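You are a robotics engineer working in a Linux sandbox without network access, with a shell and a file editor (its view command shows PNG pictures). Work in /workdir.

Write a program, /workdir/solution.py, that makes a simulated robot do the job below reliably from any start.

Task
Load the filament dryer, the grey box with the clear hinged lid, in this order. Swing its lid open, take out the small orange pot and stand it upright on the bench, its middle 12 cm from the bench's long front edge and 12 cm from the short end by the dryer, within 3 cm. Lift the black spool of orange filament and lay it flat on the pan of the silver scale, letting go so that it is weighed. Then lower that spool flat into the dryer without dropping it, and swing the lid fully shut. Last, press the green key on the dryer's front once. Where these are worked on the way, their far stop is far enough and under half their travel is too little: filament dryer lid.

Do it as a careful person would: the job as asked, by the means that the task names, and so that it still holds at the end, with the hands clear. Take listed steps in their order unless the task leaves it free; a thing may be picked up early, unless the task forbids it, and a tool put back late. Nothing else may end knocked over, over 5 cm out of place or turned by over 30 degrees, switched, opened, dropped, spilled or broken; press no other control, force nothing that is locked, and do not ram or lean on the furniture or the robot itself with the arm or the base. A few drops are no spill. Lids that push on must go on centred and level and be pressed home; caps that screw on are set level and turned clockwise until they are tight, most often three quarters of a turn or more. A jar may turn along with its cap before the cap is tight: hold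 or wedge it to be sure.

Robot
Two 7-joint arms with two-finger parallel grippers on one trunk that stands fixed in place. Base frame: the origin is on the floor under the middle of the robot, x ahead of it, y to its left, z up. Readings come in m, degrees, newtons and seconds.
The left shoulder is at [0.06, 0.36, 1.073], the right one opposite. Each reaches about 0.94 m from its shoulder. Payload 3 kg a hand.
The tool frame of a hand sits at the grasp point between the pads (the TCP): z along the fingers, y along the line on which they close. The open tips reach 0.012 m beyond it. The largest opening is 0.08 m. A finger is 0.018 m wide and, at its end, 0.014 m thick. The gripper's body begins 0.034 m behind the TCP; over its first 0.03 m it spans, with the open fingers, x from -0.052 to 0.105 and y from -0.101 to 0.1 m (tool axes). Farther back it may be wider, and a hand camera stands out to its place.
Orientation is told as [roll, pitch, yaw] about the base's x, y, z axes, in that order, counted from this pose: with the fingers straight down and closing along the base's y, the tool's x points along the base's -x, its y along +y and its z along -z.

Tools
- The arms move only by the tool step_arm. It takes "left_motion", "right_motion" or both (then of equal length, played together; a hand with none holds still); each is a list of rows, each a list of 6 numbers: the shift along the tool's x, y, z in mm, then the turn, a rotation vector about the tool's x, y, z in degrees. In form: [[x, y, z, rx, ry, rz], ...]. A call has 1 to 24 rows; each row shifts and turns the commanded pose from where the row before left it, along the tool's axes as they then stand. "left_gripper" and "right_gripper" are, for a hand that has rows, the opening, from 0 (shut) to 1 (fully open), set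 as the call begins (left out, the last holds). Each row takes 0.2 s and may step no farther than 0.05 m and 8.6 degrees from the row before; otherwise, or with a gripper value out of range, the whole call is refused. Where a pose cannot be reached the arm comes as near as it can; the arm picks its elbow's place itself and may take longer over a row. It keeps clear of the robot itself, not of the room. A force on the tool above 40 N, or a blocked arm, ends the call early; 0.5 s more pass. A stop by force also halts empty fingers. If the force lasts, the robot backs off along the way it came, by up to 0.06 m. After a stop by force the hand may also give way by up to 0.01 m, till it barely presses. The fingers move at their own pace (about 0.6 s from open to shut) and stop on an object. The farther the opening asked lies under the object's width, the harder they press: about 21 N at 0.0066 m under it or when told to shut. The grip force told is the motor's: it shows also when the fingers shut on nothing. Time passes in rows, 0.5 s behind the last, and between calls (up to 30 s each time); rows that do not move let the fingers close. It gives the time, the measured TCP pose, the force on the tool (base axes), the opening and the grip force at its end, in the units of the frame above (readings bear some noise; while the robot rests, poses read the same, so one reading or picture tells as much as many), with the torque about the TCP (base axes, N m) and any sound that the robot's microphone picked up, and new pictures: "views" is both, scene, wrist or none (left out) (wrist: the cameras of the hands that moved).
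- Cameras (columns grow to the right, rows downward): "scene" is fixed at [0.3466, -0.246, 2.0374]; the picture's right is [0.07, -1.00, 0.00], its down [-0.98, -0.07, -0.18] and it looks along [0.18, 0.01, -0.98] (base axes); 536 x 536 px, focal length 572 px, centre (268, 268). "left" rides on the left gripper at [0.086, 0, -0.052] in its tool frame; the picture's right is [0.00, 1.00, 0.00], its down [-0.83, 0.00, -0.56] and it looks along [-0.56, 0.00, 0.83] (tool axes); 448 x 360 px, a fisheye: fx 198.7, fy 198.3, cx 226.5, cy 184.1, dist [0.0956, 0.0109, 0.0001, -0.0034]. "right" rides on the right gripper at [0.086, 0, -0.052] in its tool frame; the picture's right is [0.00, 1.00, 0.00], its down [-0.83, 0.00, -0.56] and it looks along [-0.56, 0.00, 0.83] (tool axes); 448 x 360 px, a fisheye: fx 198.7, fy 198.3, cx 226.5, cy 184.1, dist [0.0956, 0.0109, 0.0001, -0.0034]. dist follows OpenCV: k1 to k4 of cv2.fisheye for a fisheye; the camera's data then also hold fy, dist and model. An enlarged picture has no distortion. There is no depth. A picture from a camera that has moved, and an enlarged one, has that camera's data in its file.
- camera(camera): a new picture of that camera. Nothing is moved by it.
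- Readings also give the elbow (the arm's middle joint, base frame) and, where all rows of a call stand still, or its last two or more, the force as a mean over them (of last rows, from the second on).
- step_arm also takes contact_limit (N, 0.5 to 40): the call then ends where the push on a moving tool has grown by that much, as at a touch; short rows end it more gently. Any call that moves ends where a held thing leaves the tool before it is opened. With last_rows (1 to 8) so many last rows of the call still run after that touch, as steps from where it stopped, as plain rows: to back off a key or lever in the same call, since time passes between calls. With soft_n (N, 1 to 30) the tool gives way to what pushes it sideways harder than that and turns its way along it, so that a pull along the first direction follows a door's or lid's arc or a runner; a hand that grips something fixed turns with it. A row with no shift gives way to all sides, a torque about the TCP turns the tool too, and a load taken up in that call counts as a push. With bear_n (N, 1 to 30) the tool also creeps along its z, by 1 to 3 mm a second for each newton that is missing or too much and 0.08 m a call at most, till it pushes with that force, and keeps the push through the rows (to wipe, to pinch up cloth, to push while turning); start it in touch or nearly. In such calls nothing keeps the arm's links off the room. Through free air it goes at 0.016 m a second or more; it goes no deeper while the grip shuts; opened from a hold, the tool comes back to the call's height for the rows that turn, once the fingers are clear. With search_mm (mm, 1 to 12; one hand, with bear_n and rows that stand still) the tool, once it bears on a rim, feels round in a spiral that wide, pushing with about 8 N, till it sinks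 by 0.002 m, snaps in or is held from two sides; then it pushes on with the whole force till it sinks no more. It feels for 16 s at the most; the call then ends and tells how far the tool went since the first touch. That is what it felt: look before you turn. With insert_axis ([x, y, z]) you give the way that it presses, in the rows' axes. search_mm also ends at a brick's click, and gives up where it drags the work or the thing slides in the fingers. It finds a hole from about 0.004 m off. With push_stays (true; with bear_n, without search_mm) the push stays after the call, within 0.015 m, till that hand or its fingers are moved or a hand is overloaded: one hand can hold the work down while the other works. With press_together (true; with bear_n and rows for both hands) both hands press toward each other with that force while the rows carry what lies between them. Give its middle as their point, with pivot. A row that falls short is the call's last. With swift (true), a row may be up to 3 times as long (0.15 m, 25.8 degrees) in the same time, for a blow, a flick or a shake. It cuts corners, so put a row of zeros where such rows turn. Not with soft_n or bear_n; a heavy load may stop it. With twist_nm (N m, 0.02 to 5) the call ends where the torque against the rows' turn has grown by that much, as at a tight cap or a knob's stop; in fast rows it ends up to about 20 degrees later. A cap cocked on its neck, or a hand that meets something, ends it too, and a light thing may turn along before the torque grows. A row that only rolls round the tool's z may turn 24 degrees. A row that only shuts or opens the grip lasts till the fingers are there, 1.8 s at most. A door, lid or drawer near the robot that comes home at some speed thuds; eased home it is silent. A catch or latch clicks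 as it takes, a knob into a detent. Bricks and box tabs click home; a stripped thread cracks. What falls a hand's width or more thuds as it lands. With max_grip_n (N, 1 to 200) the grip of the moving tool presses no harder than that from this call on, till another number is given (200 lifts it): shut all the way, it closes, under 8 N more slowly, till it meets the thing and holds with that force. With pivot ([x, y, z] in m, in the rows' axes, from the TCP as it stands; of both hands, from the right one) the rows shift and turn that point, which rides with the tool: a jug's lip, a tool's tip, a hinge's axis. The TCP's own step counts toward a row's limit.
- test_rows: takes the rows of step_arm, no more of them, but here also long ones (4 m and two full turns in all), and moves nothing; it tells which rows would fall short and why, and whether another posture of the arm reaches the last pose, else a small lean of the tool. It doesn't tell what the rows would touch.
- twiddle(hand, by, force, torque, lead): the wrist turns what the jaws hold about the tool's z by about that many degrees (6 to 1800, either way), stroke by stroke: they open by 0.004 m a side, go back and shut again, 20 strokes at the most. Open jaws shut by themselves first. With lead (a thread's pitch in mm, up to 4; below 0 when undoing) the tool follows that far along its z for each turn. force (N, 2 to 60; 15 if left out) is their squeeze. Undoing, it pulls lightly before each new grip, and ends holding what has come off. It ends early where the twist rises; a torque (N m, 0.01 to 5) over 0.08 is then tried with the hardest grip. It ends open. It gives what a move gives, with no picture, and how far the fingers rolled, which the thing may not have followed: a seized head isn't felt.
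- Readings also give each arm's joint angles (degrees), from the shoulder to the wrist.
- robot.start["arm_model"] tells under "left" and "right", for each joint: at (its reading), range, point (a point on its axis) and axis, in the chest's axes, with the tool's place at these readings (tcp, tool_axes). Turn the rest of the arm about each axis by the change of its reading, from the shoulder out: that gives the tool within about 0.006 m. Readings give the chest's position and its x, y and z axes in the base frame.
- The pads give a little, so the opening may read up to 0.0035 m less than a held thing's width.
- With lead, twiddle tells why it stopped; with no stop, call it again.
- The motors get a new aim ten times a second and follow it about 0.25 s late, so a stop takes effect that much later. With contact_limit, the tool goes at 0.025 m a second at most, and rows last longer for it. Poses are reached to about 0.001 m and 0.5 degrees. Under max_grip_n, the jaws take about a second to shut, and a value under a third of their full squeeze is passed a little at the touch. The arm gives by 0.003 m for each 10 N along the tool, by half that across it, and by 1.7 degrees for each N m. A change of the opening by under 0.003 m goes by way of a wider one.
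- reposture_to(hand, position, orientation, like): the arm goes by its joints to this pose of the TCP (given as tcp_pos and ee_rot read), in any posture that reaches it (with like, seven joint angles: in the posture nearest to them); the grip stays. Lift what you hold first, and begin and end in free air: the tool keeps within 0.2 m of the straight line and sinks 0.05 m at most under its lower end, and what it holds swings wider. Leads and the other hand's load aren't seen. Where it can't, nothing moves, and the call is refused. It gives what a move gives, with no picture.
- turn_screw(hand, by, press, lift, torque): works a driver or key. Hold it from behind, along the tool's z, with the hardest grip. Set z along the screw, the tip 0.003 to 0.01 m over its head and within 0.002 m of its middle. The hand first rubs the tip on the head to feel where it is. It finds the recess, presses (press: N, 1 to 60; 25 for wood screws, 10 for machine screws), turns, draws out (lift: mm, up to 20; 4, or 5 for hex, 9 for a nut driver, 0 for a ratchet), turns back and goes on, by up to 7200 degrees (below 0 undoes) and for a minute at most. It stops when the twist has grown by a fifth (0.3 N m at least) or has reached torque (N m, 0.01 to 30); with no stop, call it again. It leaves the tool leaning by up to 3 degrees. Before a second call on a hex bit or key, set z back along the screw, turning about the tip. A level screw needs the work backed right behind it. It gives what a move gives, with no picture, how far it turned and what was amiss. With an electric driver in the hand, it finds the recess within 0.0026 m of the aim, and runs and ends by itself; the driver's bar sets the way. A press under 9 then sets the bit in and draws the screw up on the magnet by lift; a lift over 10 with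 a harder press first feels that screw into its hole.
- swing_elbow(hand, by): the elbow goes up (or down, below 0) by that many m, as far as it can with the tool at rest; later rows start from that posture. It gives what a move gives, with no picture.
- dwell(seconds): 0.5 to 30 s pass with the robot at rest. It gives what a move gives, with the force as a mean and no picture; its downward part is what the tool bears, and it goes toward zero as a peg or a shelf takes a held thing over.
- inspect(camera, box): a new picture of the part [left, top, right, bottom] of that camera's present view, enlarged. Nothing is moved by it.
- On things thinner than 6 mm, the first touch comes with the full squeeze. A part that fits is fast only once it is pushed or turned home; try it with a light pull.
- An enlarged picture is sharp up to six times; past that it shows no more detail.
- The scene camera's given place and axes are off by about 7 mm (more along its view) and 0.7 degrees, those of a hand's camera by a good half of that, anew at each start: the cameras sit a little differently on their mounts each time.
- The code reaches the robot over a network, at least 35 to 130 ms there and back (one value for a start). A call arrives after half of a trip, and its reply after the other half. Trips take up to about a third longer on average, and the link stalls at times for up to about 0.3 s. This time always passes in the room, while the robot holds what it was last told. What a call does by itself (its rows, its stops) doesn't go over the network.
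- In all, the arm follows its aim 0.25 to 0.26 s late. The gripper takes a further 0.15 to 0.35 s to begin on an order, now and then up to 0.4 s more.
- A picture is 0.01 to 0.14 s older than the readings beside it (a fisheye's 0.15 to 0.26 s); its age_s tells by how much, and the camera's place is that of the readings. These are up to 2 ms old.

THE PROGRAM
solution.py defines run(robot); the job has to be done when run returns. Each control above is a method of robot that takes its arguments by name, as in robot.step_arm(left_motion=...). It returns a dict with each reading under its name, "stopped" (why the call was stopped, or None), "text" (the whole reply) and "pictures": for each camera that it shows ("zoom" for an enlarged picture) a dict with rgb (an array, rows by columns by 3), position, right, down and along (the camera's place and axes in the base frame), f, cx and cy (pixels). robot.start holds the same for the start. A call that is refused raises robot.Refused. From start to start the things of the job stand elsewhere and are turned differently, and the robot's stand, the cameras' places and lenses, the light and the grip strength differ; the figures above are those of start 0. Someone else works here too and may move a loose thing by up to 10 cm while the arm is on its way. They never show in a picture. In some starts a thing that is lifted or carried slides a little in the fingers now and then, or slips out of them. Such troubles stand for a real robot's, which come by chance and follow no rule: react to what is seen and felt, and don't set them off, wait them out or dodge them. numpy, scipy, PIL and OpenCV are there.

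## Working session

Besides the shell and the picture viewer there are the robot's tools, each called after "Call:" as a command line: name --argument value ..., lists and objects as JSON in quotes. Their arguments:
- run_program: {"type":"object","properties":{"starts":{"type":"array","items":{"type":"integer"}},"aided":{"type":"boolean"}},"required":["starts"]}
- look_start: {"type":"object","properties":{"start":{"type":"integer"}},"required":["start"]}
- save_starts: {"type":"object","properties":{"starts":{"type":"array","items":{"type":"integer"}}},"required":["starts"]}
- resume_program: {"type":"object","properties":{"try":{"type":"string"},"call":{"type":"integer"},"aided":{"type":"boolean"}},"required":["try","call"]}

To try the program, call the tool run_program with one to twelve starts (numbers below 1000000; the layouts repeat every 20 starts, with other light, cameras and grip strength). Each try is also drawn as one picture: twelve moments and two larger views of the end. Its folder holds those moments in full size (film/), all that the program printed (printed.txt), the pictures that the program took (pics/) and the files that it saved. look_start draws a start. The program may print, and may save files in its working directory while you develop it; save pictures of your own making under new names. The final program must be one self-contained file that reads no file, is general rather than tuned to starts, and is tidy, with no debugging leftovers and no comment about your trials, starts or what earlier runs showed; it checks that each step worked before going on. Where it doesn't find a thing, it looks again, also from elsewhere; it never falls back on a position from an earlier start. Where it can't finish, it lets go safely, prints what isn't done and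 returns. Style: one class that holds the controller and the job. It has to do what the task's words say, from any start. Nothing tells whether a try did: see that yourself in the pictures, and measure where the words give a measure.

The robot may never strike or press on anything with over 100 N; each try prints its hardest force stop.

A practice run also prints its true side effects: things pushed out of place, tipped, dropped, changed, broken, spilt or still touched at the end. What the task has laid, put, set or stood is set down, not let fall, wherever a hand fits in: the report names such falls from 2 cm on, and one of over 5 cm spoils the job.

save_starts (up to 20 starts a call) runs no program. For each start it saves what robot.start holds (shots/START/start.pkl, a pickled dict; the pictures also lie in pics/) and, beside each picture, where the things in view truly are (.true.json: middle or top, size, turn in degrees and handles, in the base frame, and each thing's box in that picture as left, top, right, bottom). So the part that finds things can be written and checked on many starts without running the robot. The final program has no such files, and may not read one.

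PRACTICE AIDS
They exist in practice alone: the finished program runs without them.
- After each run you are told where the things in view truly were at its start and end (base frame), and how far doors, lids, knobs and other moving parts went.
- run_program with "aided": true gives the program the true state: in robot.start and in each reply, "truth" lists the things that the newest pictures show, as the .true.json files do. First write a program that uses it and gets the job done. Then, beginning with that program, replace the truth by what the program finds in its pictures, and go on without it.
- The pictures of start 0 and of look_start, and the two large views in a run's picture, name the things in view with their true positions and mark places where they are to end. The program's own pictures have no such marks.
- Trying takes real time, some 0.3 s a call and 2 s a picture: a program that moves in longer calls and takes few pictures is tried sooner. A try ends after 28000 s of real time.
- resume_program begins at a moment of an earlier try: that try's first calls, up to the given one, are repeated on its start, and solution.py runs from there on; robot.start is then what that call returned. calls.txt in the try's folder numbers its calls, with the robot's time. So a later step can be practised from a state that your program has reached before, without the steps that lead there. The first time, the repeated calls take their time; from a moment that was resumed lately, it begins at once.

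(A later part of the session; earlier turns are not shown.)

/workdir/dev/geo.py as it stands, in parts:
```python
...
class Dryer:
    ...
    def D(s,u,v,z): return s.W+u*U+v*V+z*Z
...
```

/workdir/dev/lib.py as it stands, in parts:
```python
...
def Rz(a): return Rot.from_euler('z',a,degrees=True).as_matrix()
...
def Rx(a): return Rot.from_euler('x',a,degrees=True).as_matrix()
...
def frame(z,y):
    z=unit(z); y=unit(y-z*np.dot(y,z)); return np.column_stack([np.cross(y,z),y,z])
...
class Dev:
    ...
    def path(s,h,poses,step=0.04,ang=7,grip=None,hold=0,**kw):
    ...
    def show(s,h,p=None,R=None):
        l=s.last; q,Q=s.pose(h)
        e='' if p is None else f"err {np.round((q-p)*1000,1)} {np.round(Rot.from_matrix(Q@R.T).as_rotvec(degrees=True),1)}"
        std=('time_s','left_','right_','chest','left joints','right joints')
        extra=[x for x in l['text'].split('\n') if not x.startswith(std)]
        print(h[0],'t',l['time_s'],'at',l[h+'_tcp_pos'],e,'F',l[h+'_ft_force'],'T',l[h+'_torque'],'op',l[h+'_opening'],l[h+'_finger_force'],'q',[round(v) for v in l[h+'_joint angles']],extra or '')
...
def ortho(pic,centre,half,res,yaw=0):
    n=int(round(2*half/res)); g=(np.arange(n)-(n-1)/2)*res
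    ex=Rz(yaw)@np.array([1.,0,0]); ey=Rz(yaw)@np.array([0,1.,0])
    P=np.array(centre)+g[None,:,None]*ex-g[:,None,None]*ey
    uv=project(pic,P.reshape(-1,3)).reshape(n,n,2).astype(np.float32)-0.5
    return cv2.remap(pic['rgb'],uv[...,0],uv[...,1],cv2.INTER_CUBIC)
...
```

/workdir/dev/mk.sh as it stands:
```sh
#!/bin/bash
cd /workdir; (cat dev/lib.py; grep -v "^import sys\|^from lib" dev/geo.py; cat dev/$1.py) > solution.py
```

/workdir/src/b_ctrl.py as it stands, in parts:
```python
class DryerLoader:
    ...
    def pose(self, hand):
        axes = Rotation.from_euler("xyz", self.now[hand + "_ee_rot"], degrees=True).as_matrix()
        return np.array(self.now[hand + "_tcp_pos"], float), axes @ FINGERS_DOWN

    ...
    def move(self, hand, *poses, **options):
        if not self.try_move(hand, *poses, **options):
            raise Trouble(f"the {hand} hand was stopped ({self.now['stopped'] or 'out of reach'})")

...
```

View /tmp/s.png

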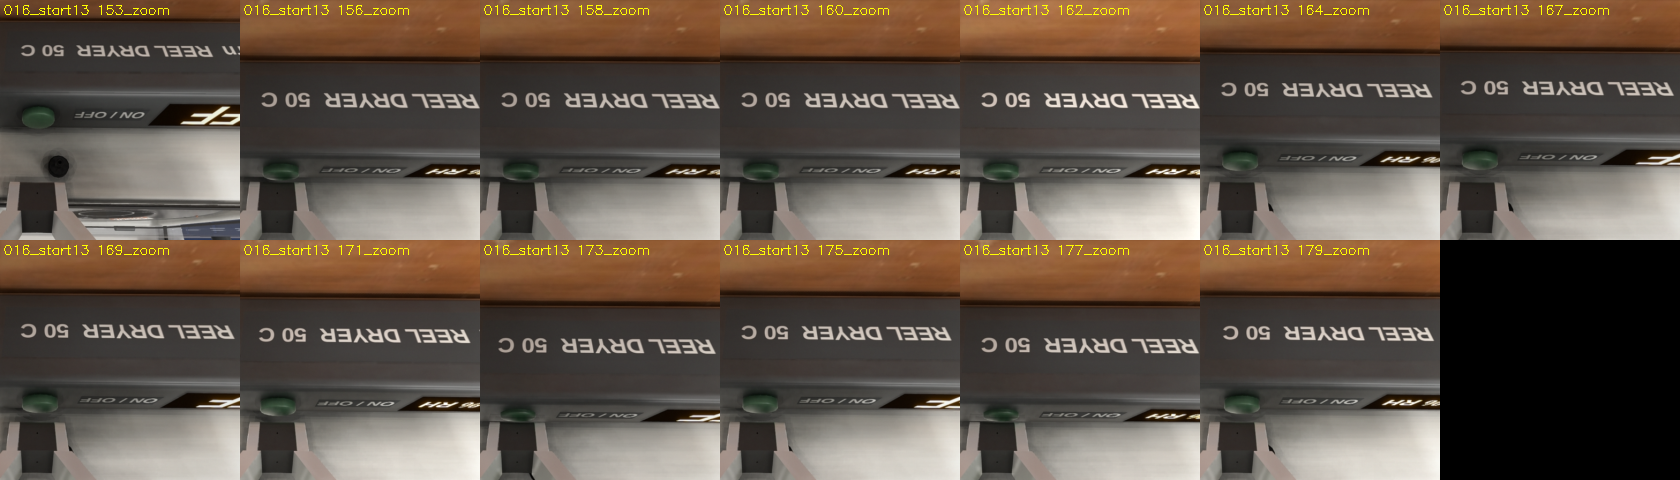

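```bash
cd /workdir; cat > dev/e22.py <<'E'
def run(robot):
    d=Dev(robot); h='right'
    d.show=lambda *a:None
    O=np.array([0.905,-0.438,0.76]); D=Rz(45); key=O+D@[-0.072,0.144,0.066]
    def state():
        pic=robot.inspect(camera='right',box=[220,60,420,260])['pictures']['zoom']
        im=ortho(pic,O+D@[0.04,0.144,0.061],0.03,0.001,45).astype(int)[18:42]
        return int(((im[...,0]>170)&(im[...,0]-im[...,2]>30)).sum())
    def axes(t): return D@Rx(-t)@frame([0,0,-1.],np.cross([0,0,-1.],[0,1.,0]))
    rng=np.random.default_rng(0)
    for name,tilt,above,depth,hold,kw in [('6/6',28,.006,.006,1,{}),('20/6',28,.02,.006,1,{}),('20/8h0',28,.02,.008,0,{}),('45deg',45,.02,.006,1,{}),('70deg',70,.02,.006,1,{})]:
        R=axes(tilt); out=[]
        for i in range(10):
            t=key-R@[0.009,0,0.012]+np.append(rng.normal(0,0.001,2),0)
            d.move(h,t+Z*0.03,R,hold=1)
            if i==0: out.append(str(state()))
            d.move(h,t+Z*above,R,hold=1)
            d.cmd[h]=d.pose(h); d.move(h,t+Z*above,R,hold=1)
            l=d.path(h,[(t-Z*depth,R)]*(1+hold)+[(t+Z*0.03,R)],step=0.05,hold=2,**kw)
            out.append(f"{l['text'].count('click')}c{'S' if l['stopped'] else ''}:{state()}")
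        print(name,' '.join(out))
E
sh dev/mk.sh e22
```

```text
(no output)
```

Call:
resume_program --try "014_start13" --call 122

```text
start 13: the program ran to its end; ended at 469 s after 255 calls; force stops 8, the hardest at 40 N; side effects: none; picture: runs/017_start13/film.png
truly, at the start (base frame, m): filament dryer lid middle [0.901, -0.434, 0.879], turned to -0.0 degrees (shut 0.0, open 100.0); printed desiccant pot middle [0.877, -0.41, 0.824], turned -135.0 degrees; bench front strip top [1.004, 0.552, 0.76], turned -135.0 degrees; part-used orange filament spool middle [0.604, 0.195, 0.792], turned 139.0 degrees; kitchen scale pan top [0.819, -0.041, 0.778], turned -135.0 degrees; filament dryer well top [0.905, -0.438, 0.794], turned -135.0 degrees; filament dryer key middle [0.752, -0.387, 0.823], slid to -0.0 (shut 0.0, open 0.003)
truly, at the end (base frame, m): filament dryer lid middle [0.901, -0.434, 0.879], turned to -0.0 degrees (shut 0.0, open 100.0); printed desiccant pot middle [0.41, -0.028, 0.79], turned -88.0 degrees; part-used orange filament spool middle [0.908, -0.436, 0.826], turned 90.0 degrees; kitchen scale pan top [0.819, -0.041, 0.778], turned -135.0 degrees; filament dryer key middle [0.752, -0.387, 0.823], slid to -0.0 (shut 0.0, open 0.003); marker pen cap middle [0.703, -0.329, 0.769], turned 51.0 degrees; marker pen middle [0.737, -0.287, 0.769], turned 51.0 degrees; filament dryer middle [0.891, -0.424, 0.812], turned -135.0 degrees; printed bracket middle [0.845, -0.223, 0.78], turned -84.0 degrees; cleaning cloth middle [0.575, -0.233, 0.763], its own corners [[0.566, -0.126, 0.761], [0.561, -0.13, 0.763], [0.564, -0.133, 0.764], [0.569, -0.133, 0.766]], 27% lying open; printed bracket middle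 [0.909, -0.173, 0.78], turned -101.0 degrees; printed knob middle [0.658, -0.064, 0.772], turned -33.0 degrees; filament dryer cord middle [1.077, -0.48, 0.791]; printed gear middle [0.962, -0.113, 0.768], turned -118.0 degrees; kitchen scale middle [0.806, -0.028, 0.769], turned -135.0 degrees; parts bin middle [1.11, -0.29, 0.822], turned -135.0 degrees
truly, parts that move: filament dryer lid turns from 0 (shut) to 100 (open) degrees: -0 at the start, -0 to -0 on the way, -0 at the end; filament dryer key slides from 0 (shut) to 3 (open) mm: -0 at the start, -0 to 3 on the way, -0 at the end; kitchen scale tare button slides from 0 (shut) to 2 (open) mm: -0 at the start, -0 to -0 on the way, -0 at the end
6/6 131 1c:111 2c:92 2c:105 1c:125 4cS:0 2c:122 1c:114 2c:123 2c:140 2c:142
20/6 116 3cS:10 2c:119 2c:93 3cS:3 3cS:0 2cS:0 1c:133 1c:109 2cS:0 3cS:0
20/8h0 129 0c:100 1c:129 1c:112 0c:106 1c:118 1c:98 0c:106 1c:130 1c:129 1c:103
45deg 57 1c:61 2cS:0 1c:82 1c:41 2c:80 1c:64 1c:80 1c:42 2c:64 1c:22
70deg 0 0c:0 0c:0 0c:0 0c:0 0c:0 0c:0 0c:0 0c:0 0c:0 0c:0
```

```bash
cd /workdir; cat > dev/e22.py <<'E'
def run(robot):
    d=Dev(robot); h='right'
    d.show=lambda *a:None
    O=np.array([0.905,-0.438,0.76]); D=Rz(45); key=O+D@[-0.072,0.144,0.066]
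    ref=[]
    def state():
        pic=robot.inspect(camera='right',box=[240,70,440,270])['pictures']['zoom']
        im=ortho(pic,O+D@[0.03,0.144,0.061],0.04,0.001,45)[...,0].astype(np.float32)
        if not ref: ref.append(im[28:52,10:70].copy())
        return cv2.matchTemplate(im,ref[0],cv2.TM_CCOEFF_NORMED).max()
    def axes(t): return D@Rx(-t)@frame([0,0,-1.],np.cross([0,0,-1.],[0,1.,0]))
    rng=np.random.default_rng(0)
    R=axes(28); prev=[True]
    def trial(name,fn,n=10):
        out=[]
        for i in range(n):
            t=key-R@[0.009,0,0.012]+np.append(rng.normal(0,0.001,2),0)
            d.move(h,t+Z*0.03,R,hold=1)
            if not ref: state()
            l=fn(t)
            s=state(); off=s>0.8
            out.append(f"{l['text'].count('click')}c{'S' if '40' in str(l['stopped']) else ''}{'T' if off!=prev[0] else '-'}({s:.1f})"); prev[0]=off
        print(name,' '.join(out))
    def guarded(limit,stride):
        def fn(t):
            d.move(h,t+Z*0.006,R,hold=1)
            n=int(0.016/stride)
            rows=[[*(R.T@(-Z)*stride*1000),0,0,0]]*n+[[*(R.T@Z*20),0,0,0]]
            l=d.last=robot.step_arm(right_motion=[[float(v) for v in r] for r in rows],contact_limit=limit,last_rows=1)
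            d.cmd[h]=d.pose(h); d.move(h,t+Z*0.03,R,hold=1)
            return l
        return fn
    def tap(above,depth):
        def fn(t):
            d.move(h,t+Z*above,R,hold=1); d.cmd[h]=d.pose(h); d.move(h,t+Z*above,R,hold=1)
            return d.path(h,[(t-Z*depth,R),(t+Z*0.03,R)],step=0.05,hold=2)
        return fn
    trial('g3/5',guarded(3,0.005)); trial('g5/5',guarded(5,0.005)); trial('g3/2',guarded(3,0.002))
    trial('tap6/6',tap(.006,.006)); trial('tap6/8',tap(.006,.008)); trial('tap6/10',tap(.006,.010))
E
sh dev/mk.sh e22
```

```text
(no output)
```

Call:
resume_program --try "014_start13" --call 122

```text
start 13: the program ran to its end; ended at 518 s after 301 calls; force stops 8, the hardest at 40 N; side effects: none; picture: runs/018_start13/film.png
truly, at the start (base frame, m): filament dryer lid middle [0.901, -0.434, 0.879], turned to -0.0 degrees (shut 0.0, open 100.0); printed desiccant pot middle [0.877, -0.41, 0.824], turned -135.0 degrees; bench front strip top [1.004, 0.552, 0.76], turned -135.0 degrees; part-used orange filament spool middle [0.604, 0.195, 0.792], turned 139.0 degrees; kitchen scale pan top [0.819, -0.041, 0.778], turned -135.0 degrees; filament dryer well top [0.905, -0.438, 0.794], turned -135.0 degrees; filament dryer key middle [0.752, -0.387, 0.823], slid to -0.0 (shut 0.0, open 0.003)
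truly, at the end (base frame, m): filament dryer lid middle [0.901, -0.435, 0.879], turned to -0.0 degrees (shut 0.0, open 100.0); printed desiccant pot middle [0.41, -0.028, 0.79], turned -88.0 degrees; part-used orange filament spool middle [0.908, -0.437, 0.826], turned 90.0 degrees; kitchen scale pan top [0.819, -0.041, 0.778], turned -135.0 degrees; filament dryer key middle [0.752, -0.387, 0.823], slid to -0.0 (shut 0.0, open 0.003); marker pen cap middle [0.703, -0.329, 0.769], turned 51.0 degrees; marker pen middle [0.737, -0.287, 0.769], turned 51.0 degrees; filament dryer middle [0.891, -0.425, 0.812], turned -135.0 degrees; printed bracket middle [0.845, -0.223, 0.78], turned -84.0 degrees; cleaning cloth middle [0.587, -0.212, 0.763], its own corners [[0.58, -0.104, 0.761], [0.575, -0.109, 0.763], [0.579, -0.111, 0.764], [0.583, -0.111, 0.766]], 27% lying open; printed bracket middle [0.909, -0.173, 0.78], turned -101.0 degrees; filament dryer cord middle [1.077, -0.48, 0.791]; printed knob middle [0.658, -0.064, 0.772], turned -33.0 degrees; printed gear middle [0.962, -0.113, 0.768], turned -118.0 degrees; kitchen scale middle [0.806, -0.028, 0.769], turned -135.0 degrees; parts bin middle [1.11, -0.29, 0.822], turned -135.0 degrees
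truly, parts that move: filament dryer lid turns from 0 (shut) to 100 (open) degrees: -0 at the start, -0 to -0 on the way, -0 at the end; filament dryer key slides from 0 (shut) to 3 (open) mm: -0 at the start, -0 to 3 on the way, -0 at the end
g3/5 1cT(0.2) 1cT(1.0) 2cT(0.2) 1cT(1.0) 1cT(0.2) 2c-(0.2) 1cT(1.0) 1cT(0.2) 2cT(1.0) 2cT(0.2)
g5/5 1cT(1.0) 3cST(0.2) 1cT(1.0) 1cT(0.2) 2cT(1.0) 1cT(0.2) 1cT(1.0) 1cT(0.2) 2c-(0.2) 1cT(1.0)
g3/2 1cT(0.2) 2c-(0.2) 2c-(0.2) 1c-(0.2) 1cT(1.0) 1cT(0.2) 1cT(1.0) 1cT(0.2) 1cT(1.0) 1cT(0.2)
tap6/6 2cS-(0.3) 0c-(0.2) 1cT(1.0) 1cT(0.2) 0c-(0.6) 0c-(0.6) 1c-(0.2) 1cT(1.0) 1cT(0.2) 2cS-(0.3)
tap6/8 1c-(0.2) 2c-(0.2) 3cS-(0.3) 2c-(0.6) 1c-(0.2) 1c-(0.2) 1c-(0.2) 0c-(0.2) 1c-(0.2) 1c-(0.2)
tap6/10 2cT(1.0) 2cT(0.2) 1cT(1.0) 3cST(0.3) 2c-(0.6) 2cS-(0.3) 2cT(1.0) 3cST(0.3) 2cS-(0.3) 2c-(0.2)
```

```bash
cd /workdir; sed -n 120,150p runs/015_start13/calls.txt; cat > dev/e23.py <<'E'
def run(robot):
    d=Dev(robot); h='right'
    p,R=d.pose(h); d.show(h)
    for i in range(3):
        d.move(h,p-Z*0.0007*(i+1),R,hold=2)
    for i in range(6):
        d.move(h,p-Z*(0.0028+0.001*(i%2)),R,hold=2)
E
sh dev/mk.sh e23
```

```text
120 241.9 s step_arm
121 244.9 s step_arm
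122 245.8 s step_arm
123 245.9 s camera
124 246.0 s camera
125 248.5 s step_arm
126 249.7 s step_arm
127 249.8 s camera
128 250.9 s step_arm
129 251.0 s camera
130 252.2 s step_arm
131 252.2 s camera
132 253.4 s step_arm
133 253.5 s camera
134 254.7 s step_arm
135 254.7 s camera
136 255.9 s step_arm
137 256.0 s camera
138 257.1 s step_arm
139 257.2 s camera
140 258.6 s step_arm
141 258.7 s camera
142 259.9 s step_arm
143 259.9 s camera
144 261.1 s step_arm
145 261.1 s camera
146 261.2 s camera
147 261.3 s camera
148 262.4 s step_arm
149 262.5 s camera
150 263.7 s step_arm
```

Call:
resume_program --try "015_start13" --call 136

```text
start 13: the program ran to its end; ended at 266 s after 9 calls; force stops 0; side effects: dryer key is still touched; picture: runs/019_start13/film.png
truly, at the start (base frame, m): filament dryer lid middle [0.901, -0.434, 0.879], turned to -0.0 degrees (shut 0.0, open 100.0); printed desiccant pot middle [0.877, -0.41, 0.824], turned -135.0 degrees; bench front strip top [1.004, 0.552, 0.76], turned -135.0 degrees; part-used orange filament spool middle [0.604, 0.195, 0.792], turned 139.0 degrees; kitchen scale pan top [0.819, -0.041, 0.778], turned -135.0 degrees; filament dryer well top [0.905, -0.438, 0.794], turned -135.0 degrees; filament dryer key middle [0.752, -0.387, 0.823], slid to -0.0 (shut 0.0, open 0.003)
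truly, at the end (base frame, m): filament dryer lid middle [0.901, -0.434, 0.879], turned to -0.0 degrees (shut 0.0, open 100.0); printed desiccant pot middle [0.41, -0.028, 0.79], turned -88.0 degrees; part-used orange filament spool middle [0.908, -0.436, 0.826], turned 90.0 degrees; kitchen scale pan top [0.819, -0.041, 0.778], turned -135.0 degrees; filament dryer key middle [0.752, -0.387, 0.82], slid to 0.003 (shut 0.0, open 0.003); marker pen cap middle [0.703, -0.329, 0.769], turned 51.0 degrees; marker pen middle [0.737, -0.287, 0.769], turned 51.0 degrees; filament dryer middle [0.891, -0.424, 0.812], turned -135.0 degrees; printed bracket middle [0.845, -0.223, 0.78], turned -84.0 degrees; cleaning cloth middle [0.587, -0.212, 0.763], its own corners [[0.58, -0.104, 0.761], [0.575, -0.109, 0.763], [0.579, -0.111, 0.764], [0.583, -0.111, 0.766]], 27% lying open; printed bracket middle [0.909, -0.173, 0.78], turned -101.0 degrees; filament dryer cord middle [1.077, -0.48, 0.791]; printed knob middle [0.658, -0.064, 0.772], turned -33.0 degrees; printed gear middle [0.962, -0.113, 0.768], turned -118.0 degrees; kitchen scale middle [0.806, -0.028, 0.769], turned -135.0 degrees; parts bin middle [1.11, -0.29, 0.822], turned -135.0 degrees
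truly, parts that move: filament dryer lid turns from 0 (shut) to 100 (open) degrees: -0 at the start, -0 to -0 on the way, -0 at the end; filament dryer key slides from 0 (shut) to 3 (open) mm: -0 at the start, -0 to 3 on the way, 3 at the end
r t 255.9 at [0.7529, -0.3883, 0.839]  F [0.5, -0.8, 2.1] T [-0.05, -0.02, 0.0] op 0.0001 22.6 q [52, 60, -55, 104, 51, 26, 21] ['heard: click']
r t 257.1 at [0.7521, -0.3881, 0.8381] err [-0.8  0.2 -0.2] [0. 0. 0.] F [-0.1, -0.2, 2.2] T [-0.01, 0.01, 0.01] op 0.0001 22.9 q [52, 60, -55, 104, 52, 26, 21] ['heard: click']
r t 258.2 at [0.7518, -0.3886, 0.8379] err [-1.1 -0.3  0.3] [0.1 0.1 0. ] F [0.4, 1.7, 1.6] T [0.04, 0.02, -0.02] op 0.0001 22.6 q [52, 60, -55, 104, 52, 26, 20] 
r t 259.4 at [0.7516, -0.3887, 0.8378] err [-1.3 -0.4  0.9] [-0.   0.  -0.1] F [-0.3, -0.1, 4.4] T [0.03, 0.01, 0.01] op 0.0001 22.3 q [52, 60, -55, 104, 52, 25, 20] 
r t 260.6 at [0.7516, -0.3887, 0.8378] err [-1.3 -0.4  1.6] [-0.   0.  -0.1] F [0.5, 1.2, 4.4] T [0.03, 0.03, 0.01] op 0.0001 22.4 q [52, 60, -55, 104, 52, 25, 20] 
r t 261.8 at [0.7516, -0.3887, 0.8377] err [-1.3 -0.4  2.5] [ 0.1 -0.1 -0.1] F [-0.7, 3.1, 6.7] T [0.02, -0.01, 0.05] op 0.0001 22.7 q [51, 60, -54, 104, 52, 25, 20] 
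r t 262.9 at [0.7517, -0.3887, 0.8377] err [-1.2 -0.4  1.5] [ 0.1  0.1 -0. ] F [-2.3, 2.8, 6.2] T [0.1, 0.03, 0.0] op 0.0001 22.5 q [51, 60, -54, 104, 52, 26, 20] 
r t 264.1 at [0.7517, -0.3888, 0.8377] err [-1.2 -0.5  2.5] [0.1 0.1 0. ] F [-3.5, 2.2, 7.0] T [0.04, 0.06, -0.01] op 0.0001 23.0 q [51, 60, -54, 104, 52, 26, 20] 
r t 265.3 at [0.7517, -0.3888, 0.8377] err [-1.2 -0.5  1.5] [ 0.1  0.1 -0. ] F [-2.7, 2.9, 5.3] T [0.02, 0.06, -0.02] op 0.0001 23.0 q [51, 60, -54, 104, 52, 26, 20] 
r t 266.4 at [0.7517, -0.3888, 0.8377] err [-1.2 -0.5  2.5] [0.1 0.1 0. ] F [-3.1, 2.7, 7.7] T [0.09, 0.02, -0.02] op 0.0001 22.6 q [51, 60, -54, 104, 52, 26, 20]
```

```bash
cd /workdir; cat > dev/e22.py <<'E'
def run(robot):
    d=Dev(robot); h='right'
    d.show=lambda *a:None
    O=np.array([0.905,-0.438,0.76]); D=Rz(45); key=O+D@[-0.072,0.144,0.066]
    def axes(t,roll=0): return D@Rx(-t)@frame([0,0,-1.],np.cross([0,0,-1.],[0,1.,0]))@Rz(roll)
    rng=np.random.default_rng(0)
    def trial(name,R,pt,op,n=6):
        out=[]
        d.move(h,key-R@pt+Z*0.06+D@[0,0.03,0],R,grip=op/0.08,hold=3)
        for i in range(n):
            t=key-R@pt+np.append(rng.normal(0,0.001,2),0)
            d.move(h,t+Z*0.008,R,hold=1); d.cmd[h]=d.pose(h); d.move(h,t+Z*0.003,R,hold=1)
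            l=d.move(h,t-Z*0.0055,R,step=0.001,hold=3); z=(d.pose(h)[0]-t)[2]*1000
            m=d.move(h,t+Z*0.003,R,step=0.001)
            out.append(f"{l['text'].count('click')}+{m['text'].count('click')}{'S' if l['stopped'] else ''}(z{z:.1f} F{np.round(l['right_ft_force'],0)})")
        print(name,' '.join(out))
        d.move(h,key-R@pt+Z*0.06+D@[0,0.03,0],R)
    trial('seam28',axes(28),[0.009,0,0.012],0)
    trial('seam28 loose',axes(28),[0.009,0,0.012],0.002)
    trial('seam40',axes(40),[0.009,0,0.012],0)
    R=axes(33); s=np.sign((D.T@R[:,1])[0])
    trial('one33',R,[0.009,s*0.027,0.012],0.04)
    trial('corner',axes(35,-45),[0.008,0.012,0.012],0)
    trial('outer',axes(35,-90),[0,0.013,0.012],0)
E
sh dev/mk.sh e22
```

```text
(no output)
```

Call:
resume_program --try "014_start13" --call 122

```text
start 13: the program ran to its end; ended at 527 s after 156 calls; force stops 1, the hardest at 40 N; side effects: none; picture: runs/020_start13/film.png
truly, at the start (base frame, m): filament dryer lid middle [0.901, -0.434, 0.879], turned to -0.0 degrees (shut 0.0, open 100.0); printed desiccant pot middle [0.877, -0.41, 0.824], turned -135.0 degrees; bench front strip top [1.004, 0.552, 0.76], turned -135.0 degrees; part-used orange filament spool middle [0.604, 0.195, 0.792], turned 139.0 degrees; kitchen scale pan top [0.819, -0.041, 0.778], turned -135.0 degrees; filament dryer well top [0.905, -0.438, 0.794], turned -135.0 degrees; filament dryer key middle [0.752, -0.387, 0.823], slid to -0.0 (shut 0.0, open 0.003)
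truly, at the end (base frame, m): filament dryer lid middle [0.902, -0.439, 0.879], turned to -0.0 degrees (shut 0.0, open 100.0); printed desiccant pot middle [0.41, -0.028, 0.79], turned -88.0 degrees; part-used orange filament spool middle [0.909, -0.44, 0.826], turned 91.0 degrees; kitchen scale pan top [0.819, -0.041, 0.778], turned -135.0 degrees; filament dryer well top [0.906, -0.442, 0.794], turned -133.0 degrees; filament dryer key middle [0.751, -0.395, 0.823], slid to -0.0 (shut 0.0, open 0.003); marker pen cap middle [0.703, -0.329, 0.769], turned 51.0 degrees; marker pen middle [0.737, -0.287, 0.769], turned 51.0 degrees; filament dryer middle [0.891, -0.429, 0.812], turned -133.0 degrees; printed bracket middle [0.845, -0.223, 0.78], turned -84.0 degrees; cleaning cloth middle [0.587, -0.212, 0.763], its own corners [[0.58, -0.104, 0.761], [0.575, -0.109, 0.763], [0.579, -0.111, 0.764], [0.583, -0.111, 0.766]], 27% lying open; printed bracket middle [0.909, -0.173, 0.78], turned -101.0 degrees; printed knob middle [0.658, -0.064, 0.772], turned -33.0 degrees; printed gear middle [0.962, -0.113, 0.768], turned -118.0 degrees; kitchen scale middle [0.806, -0.028, 0.769], turned -135.0 degrees; filament dryer cord middle [1.078, -0.48, 0.791]
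truly, parts that move: filament dryer lid turns from 0 (shut) to 100 (open) degrees: -0 at the start, -0 to -0 on the way, -0 at the end; filament dryer key slides from 0 (shut) to 3 (open) mm: -0 at the start, -0 to 3 on the way, -0 at the end; kitchen scale tare button slides from 0 (shut) to 2 (open) mm: -0 at the start, -0 to -0 on the way, -0 at the end
seam28 1+0(z-3.1 F[-1. -1.  6.]) 1+0(z-3.3 F[-1. -2.  4.]) 3+0(z-3.1 F[-0.  0.  3.]) 2+2(z-3.3 F[-1. -2.  5.]) 2+0(z-3.5 F[-1. -1.  4.]) 2+0(z-3.1 F[0. 0. 5.])
seam28 loose 2+0(z-3.5 F[-1. -1.  5.]) 2+0(z-3.2 F[-2. -0.  5.]) 1+2(z-2.9 F[0. 0. 2.]) 1+0(z-2.9 F[ 1. -1.  2.]) 1+0(z-3.1 F[-0. -0.  2.]) 1+0(z-3.4 F[-3. -0.  4.])
seam40 1+0(z-3.4 F[-0. -1.  6.]) 1+0(z-3.4 F[-0. -0.  5.]) 1+0(z-3.3 F[-2. -1.  5.]) 1+0(z-3.2 F[ 0. -1.  7.]) 2+1(z-3.3 F[-0. -1.  4.]) 1+0(z-3.4 F[ 1. -0.  4.])
one33 1+0(z-3.6 F[-2.  0.  4.]) 1+0(z-3.6 F[ 0. -1.  6.]) 1+0(z-3.6 F[0. 3. 5.]) 1+1(z-3.3 F[0. 2. 2.]) 1+0(z-3.6 F[-2. -1.  4.]) 1+0(z-3.3 F[ 2. -1.  3.])
corner 0+0(z3.7 F[-19.   9.  18.]) 0+0(z4.2 F[-16.   6.  15.]) 0+0(z2.4 F[-10.   4.   9.]) 0+0(z1.5 F[-9.  4.  9.]) 0+0(z1.9 F[-7.  3.  6.]) 1+0(z-2.7 F[0. 0. 2.])
outer 1+0(z-3.9 F[-1.  1.  9.]) 1+0(z-3.7 F[-4.  0.  6.]) 1+0(z-3.2 F[-1.  2.  3.]) 1+0(z-3.6 F[-3. -2.  5.]) 1+0(z-3.3 F[-0.  2.  6.]) 1+0(z-3.8 F[-1. -1.  6.])
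```

```bash
cd /workdir; cat > dev/e22.py <<'E'
def run(robot):
    d=Dev(robot); h='right'
    d.show=lambda *a:None
    O=np.array([0.905,-0.438,0.76]); D=Rz(45); key=O+D@[-0.072,0.144,0.066]
    def axes(t,roll=0): return D@Rx(-t)@frame([0,0,-1.],np.cross([0,0,-1.],[0,1.,0]))@Rz(roll)
    rng=np.random.default_rng(0)
    def disp():
        pic=robot.camera(camera='scene')['pictures']['scene']
        return ortho(pic,O+D@[0.05,0.144,0.061],0.05,0.002,45)[...,0].astype(np.float32)
    def trial(name,R,pt,op,step,n=20):
        out=[]
        d.move(h,key-R@pt+Z*0.07+D@[0,0.03,0],R,grip=op/0.08,hold=3)
        for i in range(n):
            t=key-R@pt+np.append(rng.normal(0,0.0012,2),0)
            d.move(h,t+Z*0.006,R,hold=1); d.cmd[h]=d.pose(h); d.move(h,t+Z*0.003,R,hold=1)
            l=d.move(h,t-Z*0.006,R,step=step,hold=1); z=(d.pose(h)[0]-t)[2]*1000
            m=d.move(h,t+Z*0.006,R,step=0.02)
            out.append(f"{l['text'].count('click')}+{m['text'].count('click')}{'S' if l['stopped'] else ''}")
        print(name,' '.join(out),f"z{z:.1f} F{np.round(l['right_ft_force'],0)}")
        d.move(h,key-R@pt+Z*0.07+D@[0,0.03,0],R)
    trial('seam40',axes(40),[0.009,0,0.012],0,0.001)
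    R=axes(36); s=np.sign((D.T@R[:,1])[0])
    trial('one36',R,[0.009,s*0.027,0.012],0.04,0.001)
    d.move(h,key+Z*0.13+D@[0,0.05,0],axes(35,-90))
    trial('outer',axes(35,-90),[0,0.013,0.012],0,0.001)
    trial('outer fast',axes(35,-90),[0,0.013,0.012],0,0.003)
    trial('pad',axes(35,-90),[0,-0.018,0.012],0.036,0.001)
    trial('pad fast',axes(35,-90),[0,-0.018,0.012],0.036,0.003)
E
sh dev/mk.sh e22
```

```text
(no output)
```

Call:
resume_program --try "014_start13" --call 122

```text
start 13: the program ran to its end; ended at 879 s after 493 calls; force stops 0; side effects: none; picture: runs/021_start13/film.png
truly, at the start (base frame, m): filament dryer lid middle [0.901, -0.434, 0.879], turned to -0.0 degrees (shut 0.0, open 100.0); printed desiccant pot middle [0.877, -0.41, 0.824], turned -135.0 degrees; bench front strip top [1.004, 0.552, 0.76], turned -135.0 degrees; part-used orange filament spool middle [0.604, 0.195, 0.792], turned 139.0 degrees; kitchen scale pan top [0.819, -0.041, 0.778], turned -135.0 degrees; filament dryer well top [0.905, -0.438, 0.794], turned -135.0 degrees; filament dryer key middle [0.752, -0.387, 0.823], slid to -0.0 (shut 0.0, open 0.003)
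truly, at the end (base frame, m): filament dryer lid middle [0.902, -0.437, 0.879], turned to -0.0 degrees (shut 0.0, open 100.0); printed desiccant pot middle [0.41, -0.028, 0.79], turned -88.0 degrees; part-used orange filament spool middle [0.909, -0.439, 0.826], turned 91.0 degrees; kitchen scale pan top [0.819, -0.041, 0.778], turned -135.0 degrees; filament dryer well top [0.906, -0.441, 0.794], turned -134.0 degrees; filament dryer key middle [0.752, -0.391, 0.823], slid to -0.0 (shut 0.0, open 0.003); marker pen cap middle [0.703, -0.329, 0.769], turned 51.0 degrees; marker pen middle [0.737, -0.287, 0.769], turned 51.0 degrees; filament dryer middle [0.892, -0.427, 0.812], turned -134.0 degrees; printed bracket middle [0.845, -0.223, 0.78], turned -84.0 degrees; cleaning cloth middle [0.587, -0.212, 0.763], its own corners [[0.58, -0.104, 0.761], [0.575, -0.109, 0.763], [0.579, -0.111, 0.764], [0.583, -0.111, 0.766]], 27% lying open; printed bracket middle [0.909, -0.173, 0.78], turned -101.0 degrees; printed knob middle [0.658, -0.064, 0.772], turned -33.0 degrees; kitchen scale middle [0.806, -0.028, 0.769], turned -135.0 degrees; kitchen scale tare button middle [0.706, -0.006, 0.779], slid to -0.0 (shut 0.0, open 0.002); printed gear middle [0.962, -0.113, 0.768], turned -118.0 degrees
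truly, parts that move: filament dryer lid turns from 0 (shut) to 100 (open) degrees: -0 at the start, -0 to -0 on the way, -0 at the end; filament dryer key slides from 0 (shut) to 3 (open) mm: -0 at the start, -0 to 3 on the way, -0 at the end; kitchen scale tare button slides from 0 (shut) to 2 (open) mm: -0 at the start, -0 to -0 on the way, -0 at the end
seam40 1+0 1+0 1+0 1+0 1+0 1+0 2+0 1+0 1+0 1+0 1+0 1+0 1+0 1+0 1+0 2+0 2+0 2+0 1+0 1+0 z-3.4 F[-1. -1.  4.]
one36 1+0 1+0 1+0 2+0 1+0 1+0 1+0 1+0 1+0 1+0 1+0 1+0 1+0 1+0 1+0 2+0 1+0 1+0 1+0 1+0 z-3.8 F[-1. -0.  7.]
outer 0+0 0+0 1+0 1+0 1+0 1+0 2+0 2+0 1+0 1+0 2+0 1+0 0+0 2+0 2+0 1+0 1+0 1+0 1+0 1+0 z-3.9 F[-3.  2.  7.]
outer fast 1+0 1+0 1+0 1+0 1+0 1+0 2+0 1+0 1+0 1+0 1+0 1+0 1+0 1+0 1+0 2+0 1+0 1+0 1+0 1+0 z-3.5 F[-2.  1.  8.]
pad 1+0 1+0 1+0 1+0 2+0 1+0 2+0 2+0 1+0 1+0 1+0 1+0 1+0 1+0 1+0 2+0 1+0 1+0 2+0 1+0 z-3.7 F[-2. -0.  4.]
pad fast 1+0 1+0 2+0 1+0 2+0 1+0 1+0 1+0 1+0 2+0 2+0 1+0 1+0 2+0 1+0 1+0 2+0 1+0 1+0 1+0 z-4.0 F[-0. -1.  3.]
```

```bash
cd /workdir; cat dev/geo.py; cat > dev/e22.py <<'E'
def run(robot):
    d=Dev(robot); h='right'
    d.show=lambda *a:None
    O=np.array([0.905,-0.438,0.76]); D=Rz(45); key=O+D@[-0.072,0.144,0.066]
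    def axes(t,roll=0): return D@Rx(-t)@frame([0,0,-1.],np.cross([0,0,-1.],[0,1.,0]))@Rz(roll)
    rng=np.random.default_rng(0); ref=[]; prev=[True]
    def state():
        pic=robot.inspect(camera='right',box=[240,70,440,270])['pictures']['zoom']
        im=ortho(pic,O+D@[0.03,0.144,0.061],0.04,0.001,45)[...,0].astype(np.float32)
        if not ref: ref.append(im[28:52,10:70].copy())
        s=cv2.matchTemplate(im,ref[0],cv2.TM_CCOEFF_NORMED).max(); off=s>0.75
        t='T' if off!=prev[0] else '-'; prev[0]=off
        return t+('' if s>0.85 or s<0.5 else '?')
    def trial(name,R,pt,op,step,depth,n=16):
        out=[]
        d.move(h,key-R@pt+Z*0.05,R,grip=op/0.08,hold=3)
        if not ref: state()
        for i in range(n):
            t=key-R@pt+np.append(rng.normal(0,0.0012,2),0)
            d.move(h,t+Z*0.032,R,hold=1); d.cmd[h]=d.pose(h)
            l=d.move(h,t-Z*depth,R,step=step,hold=1); z=(d.pose(h)[0]-t)[2]*1000
            m=d.move(h,t+Z*0.05,R,step=0.03,hold=2)
            out.append(f"{l['text'].count('click')}+{m['text'].count('click')}{'S' if l['stopped'] else ''}{state()}")
        print(name,' '.join(out),f"z{z:.1f} F{np.round(l['right_ft_force'],0)}")
    R=axes(36); s=np.sign((D.T@R[:,1])[0])
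    for step in (0.002,0.004,0.007):
        trial(f'one36 {step}',R,[0.009,s*0.027,0.012],0.04,step,0.007)
E
sh dev/mk.sh e22
```

```text
import sys; sys.path.insert(0,'/workdir/dev')
from lib import *
U=unit([1,1,0]); V=unit([-1,1,0])
SH={'right':np.array([0.06,-0.36,1.073]),'left':np.array([0.06,0.36,1.073])}
def slack(p,z,h='right'):
    d=p-0.207*z-SH[h]; a=d@z; r=np.linalg.norm(d-a*z)
    return 0.7194-np.hypot(a,r-0.088)
def box(x,y,z,st=0.006):
    g=[np.linspace(a,b,max(2,int((b-a)/st)+2)) for a,b in (x,y,z)]
    P=np.stack(np.meshgrid(*g,indexing='ij'),-1)
    m=np.zeros(P.shape[:3],bool); m[[0,-1]]=1; m[:,[0,-1]]=1; m[:,:,[0,-1]]=1
    return P[m]
def fingers(w):
    a=np.vstack([box((-.009,.009),(w/2,w/2+.014),(-.006,.012),0.003),box((-.01,.01),(w/2+.006,w/2+.02),(-.016,-.006),0.004),box((-.0105,.0105),(w/2+.01,w/2+.027),(-.034,-.016),0.004)])
    return np.vstack([a,a*[1,-1,1]])
BODY=np.vstack([box((-.022,.022),(-.1,.1),(-.045,-.034)),box((-.032,.032),(-.102,.102),(-.1,-.045)),box((.075,.118),(-.016,.016),(-.085,-.042)),box((-.052,-.03),(-.02,.02),(-.08,-.045)),box((-.045,.045),(-.045,.045),(-.2,-.1),0.015)])
def sdbox(P,lo,hi):
    lo=np.array(lo);hi=np.array(hi); q=np.abs(P-(lo+hi)/2)-(hi-lo)/2
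    return np.linalg.norm(np.maximum(q,0),axis=-1)+np.minimum(q.max(-1),0)
class Dryer:
    def __init__(s,W): s.W=np.array([W[0],W[1],0]); s.P=s.W-0.128*V+0.866*Z
    def D(s,u,v,z): return s.W+u*U+v*V+z*Z
    def axes(s,a):
        a=np.radians(a); return V*np.cos(a)+Z*np.sin(a),-V*np.sin(a)+Z*np.cos(a)
    def L(s,a,u,t,n): S,N=s.axes(a); return s.P+u*U+t*S+n*N
    def lid_d(s,P,a):
        S,N=s.axes(a); Q=(P-s.P)@np.column_stack([U,S,N]); return sdbox(Q,(-.125,0,0),(.125,.253,.014))
    def body_d(s,P):
        Q=(P-s.W)@np.column_stack([U,V,Z]); return np.minimum(sdbox(Q,(-.125,-.125,.76),(.125,.125,.865)),sdbox(Q,(-.095,.125,.76),(.095,.165,.826)))
def fork(dr,a,u,s,n,phi,g,w):
    """pose with the lower fingertip's inner edge at lid point (u,s,n); phi = angle into the underside, g = turn from -S to +U"""
    S,N=dr.axes(a); f,g=np.radians([phi,g])
    z=(-S*np.cos(g)+U*np.sin(g))*np.cos(f)+N*np.sin(f)
    R=frame(z,-N)
    return dr.L(a,u,s,n)-0.012*z-w/2*R[:,1],R
def hookpose(dr,a,u,s,n,beta,w):
    """pose with the upper fingertip's inner edge at lid point"""
    p,R=fork(dr,a,u,s,n,-beta,0,w); return p+w*R[:,1],R
def lerp_keys(keys,n):
    keys=np.array(keys,float); out=[]
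    for k0,k1,m in zip(keys[:-1],keys[1:],n):
        out+=[k0+(k1-k0)*t for t in np.linspace(0,1,m+1)[1:]]
    return out
def lidpose(dr,a,u,s,n,phi,rho,w):
    """lower/left fingertip's inner edge at lid point; camera left (rho 0) or up (rho 90)"""
    S,N=dr.axes(a); f=np.radians(phi)
    z=-S*np.cos(f)+N*np.sin(f)
    R=frame(z,np.cross(z,U))@Rz(rho)
    return dr.L(a,u,s,n)-0.012*z+w/2*R[:,1],R
def hook2(dr,a,u,s,n,beta,w):
    p,R=lidpose(dr,a,u,s,n,-beta,0,w); return p-w*R[:,1],R
```

Call:
resume_program --try "014_start13" --call 122

```text
start 13: the program ran to its end; ended at 520 s after 196 calls; force stops 0; side effects: none; picture: runs/022_start13/film.png
truly, at the start (base frame, m): filament dryer lid middle [0.901, -0.434, 0.879], turned to -0.0 degrees (shut 0.0, open 100.0); printed desiccant pot middle [0.877, -0.41, 0.824], turned -135.0 degrees; bench front strip top [1.004, 0.552, 0.76], turned -135.0 degrees; part-used orange filament spool middle [0.604, 0.195, 0.792], turned 139.0 degrees; kitchen scale pan top [0.819, -0.041, 0.778], turned -135.0 degrees; filament dryer well top [0.905, -0.438, 0.794], turned -135.0 degrees; filament dryer key middle [0.752, -0.387, 0.823], slid to -0.0 (shut 0.0, open 0.003)
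truly, at the end (base frame, m): filament dryer lid middle [0.901, -0.434, 0.879], turned to -0.0 degrees (shut 0.0, open 100.0); printed desiccant pot middle [0.41, -0.028, 0.79], turned -88.0 degrees; part-used orange filament spool middle [0.908, -0.436, 0.826], turned 90.0 degrees; kitchen scale pan top [0.819, -0.041, 0.778], turned -135.0 degrees; filament dryer key middle [0.752, -0.387, 0.823], slid to -0.0 (shut 0.0, open 0.003); marker pen cap middle [0.703, -0.329, 0.769], turned 51.0 degrees; marker pen middle [0.737, -0.287, 0.769], turned 51.0 degrees; filament dryer middle [0.891, -0.424, 0.812], turned -135.0 degrees; printed bracket middle [0.845, -0.223, 0.78], turned -84.0 degrees; cleaning cloth middle [0.587, -0.212, 0.763], its own corners [[0.58, -0.104, 0.761], [0.575, -0.109, 0.763], [0.579, -0.111, 0.764], [0.583, -0.111, 0.766]], 27% lying open; printed bracket middle [0.909, -0.173, 0.78], turned -101.0 degrees; filament dryer cord middle [1.077, -0.48, 0.791]; printed knob middle [0.658, -0.064, 0.772], turned -33.0 degrees; printed gear middle [0.962, -0.113, 0.768], turned -118.0 degrees; kitchen scale middle [0.806, -0.028, 0.769], turned -135.0 degrees; parts bin middle [1.11, -0.29, 0.822], turned -135.0 degrees
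truly, parts that move: filament dryer lid turns from 0 (shut) to 100 (open) degrees: -0 at the start, -0 to -0 on the way, -0 at the end; filament dryer key slides from 0 (shut) to 3 (open) mm: -0 at the start, -0 to 3 on the way, -0 at the end; kitchen scale tare button slides from 0 (shut) to 2 (open) mm: -0 at the start, -0 to -0 on the way, -0 at the end
one36 0.002 1+0T 1+0T 1+0T 1+0T 1+0T 1+0T 1+0T 2+0- 1+0- 1+0T 1+0T 1+0T 1+0T 1+0- 2+0T 1+0T z-3.7 F[-1.  0.  6.]
one36 0.004 1+0T 1+0T 2+0T 1+0T 1+0T 1+0- 1+0T 1+0T 1+0T 1+0-? 1+0T 1+0- 1+0T 1+0- 1+0- 2+0T z-3.8 F[-1.  1.  4.]
one36 0.007 2+0- 1+0T 1+0T 1+0T 2+0T 1+0T 1+0-? 1+0- 1+0-? 1+0- 1+0-? 1+0- 1+0- 1+0- 1+0- 1+0- z-3.9 F[-2. -1.  8.]
```

```bash
cd /workdir; cat > dev/e24.py <<'E'
def run(robot):
    d=Dev(robot); h='right'
    d.show=lambda *a:None
    O=np.array([0.905,-0.438,0.76]); D=Rz(45); key=O+D@[-0.072,0.144,0.066]
    def axes(t,roll=0): return D@Rx(-t)@frame([0,0,-1.],np.cross([0,0,-1.],[0,1.,0]))@Rz(roll)
    ref=[]
    def state():
        o=robot.inspect(camera='right',box=[240,110,440,310]); pic=o['pictures']['zoom']
        im=ortho(pic,O+D@[0.03,0.144,0.061],0.04,0.001,45)[...,0].astype(np.float32)
        if not ref: ref.append(im[30:50,10:70].copy())
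        s=cv2.matchTemplate(im,ref[0],cv2.TM_CCOEFF_NORMED).max()
        k=[t['now'] for t in o['truth'] if t['name']=='filament dryer key']
        return f"{abs(k[0])*1000 if k else -1:.1f}{'o' if s>0.7 else 'X'}{'' if s>0.85 or s<0.55 else '?'}"
    R=axes(30); s=np.sign((D.T@R[:,1])[0]); pt=[0.009,s*0.027,0.012]
    t=key-R@pt
    d.move(h,t+Z*0.03,R,grip=0.5,hold=3); d.move(h,t+Z*0.003,R,hold=1); d.cmd[h]=d.pose(h); d.move(h,t+Z*0.001,R,hold=1); state()
    for c in range(4):
        out=[]
        for z in list(np.arange(0,-0.0046,-0.0003))+list(np.arange(-0.004,0.0011,0.0005)):
            p0=d.pose(h)[0]
            l=d.move(h,t+Z*z,R,hold=1)
            out.append(state()+'c'*l['text'].count('click')+f"[{np.linalg.norm((d.pose(h)[0]-p0)[:2])*1000:.1f}]")
        print(' '.join(out))
E
sh dev/mk.sh e24
```

```text
(no output)
```

Call:
resume_program --try "014_start13" --call 122 --aided true

```text
start 13: the program ran to its end; ended at 362 s after 220 calls; force stops 0; side effects: dryer key is still touched; picture: runs/023_start13/film.png
truly, at the start (base frame, m): filament dryer lid middle [0.901, -0.434, 0.879], turned to -0.0 degrees (shut 0.0, open 100.0); printed desiccant pot middle [0.877, -0.41, 0.824], turned -135.0 degrees; bench front strip top [1.004, 0.552, 0.76], turned -135.0 degrees; part-used orange filament spool middle [0.604, 0.195, 0.792], turned 139.0 degrees; kitchen scale pan top [0.819, -0.041, 0.778], turned -135.0 degrees; filament dryer well top [0.905, -0.438, 0.794], turned -135.0 degrees; filament dryer key middle [0.752, -0.387, 0.823], slid to -0.0 (shut 0.0, open 0.003)
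truly, at the end (base frame, m): filament dryer lid middle [0.901, -0.434, 0.879], turned to -0.0 degrees (shut 0.0, open 100.0); printed desiccant pot middle [0.41, -0.028, 0.79], turned -88.0 degrees; part-used orange filament spool middle [0.908, -0.436, 0.826], turned 90.0 degrees; kitchen scale pan top [0.819, -0.041, 0.778], turned -135.0 degrees; filament dryer key middle [0.752, -0.387, 0.821], slid to 0.0019 (shut 0.0, open 0.003); marker pen cap middle [0.703, -0.329, 0.769], turned 51.0 degrees; marker pen middle [0.737, -0.287, 0.769], turned 51.0 degrees; filament dryer middle [0.891, -0.424, 0.812], turned -135.0 degrees; printed bracket middle [0.845, -0.223, 0.78], turned -84.0 degrees; cleaning cloth middle [0.587, -0.212, 0.763], its own corners [[0.58, -0.104, 0.761], [0.575, -0.109, 0.763], [0.579, -0.111, 0.764], [0.583, -0.111, 0.766]], 27% lying open; printed bracket middle [0.909, -0.173, 0.78], turned -101.0 degrees; filament dryer cord middle [1.077, -0.48, 0.791]; printed knob middle [0.658, -0.064, 0.772], turned -33.0 degrees; printed gear middle [0.962, -0.113, 0.768], turned -118.0 degrees; kitchen scale middle [0.806, -0.028, 0.769], turned -135.0 degrees; parts bin middle [1.11, -0.29, 0.822], turned -135.0 degrees
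truly, parts that move: filament dryer lid turns from 0 (shut) to 100 (open) degrees: -0 at the start, -0 to -0 on the way, -0 at the end; filament dryer key slides from 0 (shut) to 3 (open) mm: -0 at the start, -0 to 3 on the way, 1.9 at the end
0.2o[0.3] 0.6o[1.7] 1.4o?[1.1] 1.4o?[0.0] 2.0o?c[0.2] 2.0oc[1.2] 2.6o[0.4] 2.6o[0.1] 2.9o[0.3] 3.0o[0.4] 3.0o[0.1] 3.0o[0.4] 3.0o[0.0] 3.0o[0.1] 3.0o[0.0] 3.0o[0.0] 3.0o[0.2] 3.0o[0.0] 3.0o[0.0] 3.0o[0.3] 3.0o[0.1] 2.6o[0.2] 1.9o?c[0.6] 1.6o?[0.0] 1.6o?[0.0] 1.3o?[0.1] 1.2o?[0.0]
2.2o?[0.1] 2.2o?[0.1] 2.6o?[0.1] 2.8o?[0.4] 3.0o?[0.2] 3.0o?[0.0] 3.0o?[0.3] 3.0o?[0.0] 3.0o?[0.1] 3.0o?[0.0] 3.0o?[0.2] 3.0o?[0.0] 3.0o?[0.3] 3.0o?[0.3] 3.0o?[0.3] 3.0o?[0.1] 3.0o?[0.1] 3.0o?[0.2] 3.0o?[0.0] 3.0o?[0.2] 3.0o?[0.2] 3.0o?[0.0] 3.0o?[0.0] 2.3o?[0.3] 2.3o?[0.0] 2.3o?[0.0] 1.1o?[0.0]
2.1o?[0.0] 2.1o?[0.0] 2.4oc[0.7] 2.9o[0.3] 2.9o[0.0] 2.9o[0.0] 3.0o[0.0] 3.0o[0.0] 3.0o[0.0] 3.0o[0.2] 3.0o[0.0] 3.0o[0.0] 3.0o[0.1] 3.0o[0.1] 3.0o[0.0] 3.0o[0.1] 3.0o[0.0] 3.0o[0.0] 3.0o[0.0] 3.0o[0.1] 3.0o[0.0] 3.0o[0.0] 3.0o[0.1] 3.0o[0.0] 2.5o[0.3] 2.4o[0.4] 1.9o[0.1]
2.4o[0.3] 2.7o?c[1.0] 2.7o?[0.1] 2.9o?[0.0] 3.0o?[0.1] 3.0o?[0.0] 3.0o?[0.1] 3.0o?[0.0] 3.0o?[0.1] 3.0o?[0.1] 3.0o?[0.1] 3.0o?[0.1] 3.0o?[0.1] 3.0o?[0.1] 3.0o?[0.0] 3.0o?[0.0] 3.0o?[0.0] 3.0o?[0.1] 3.0o?[0.0] 3.0o?[0.0] 3.0o?[0.0] 3.0o?[0.1] 3.0o?[0.1] 3.0o?[0.1] 3.0o?[0.1] 2.4o?[0.4] 1.9o?[0.1]
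```

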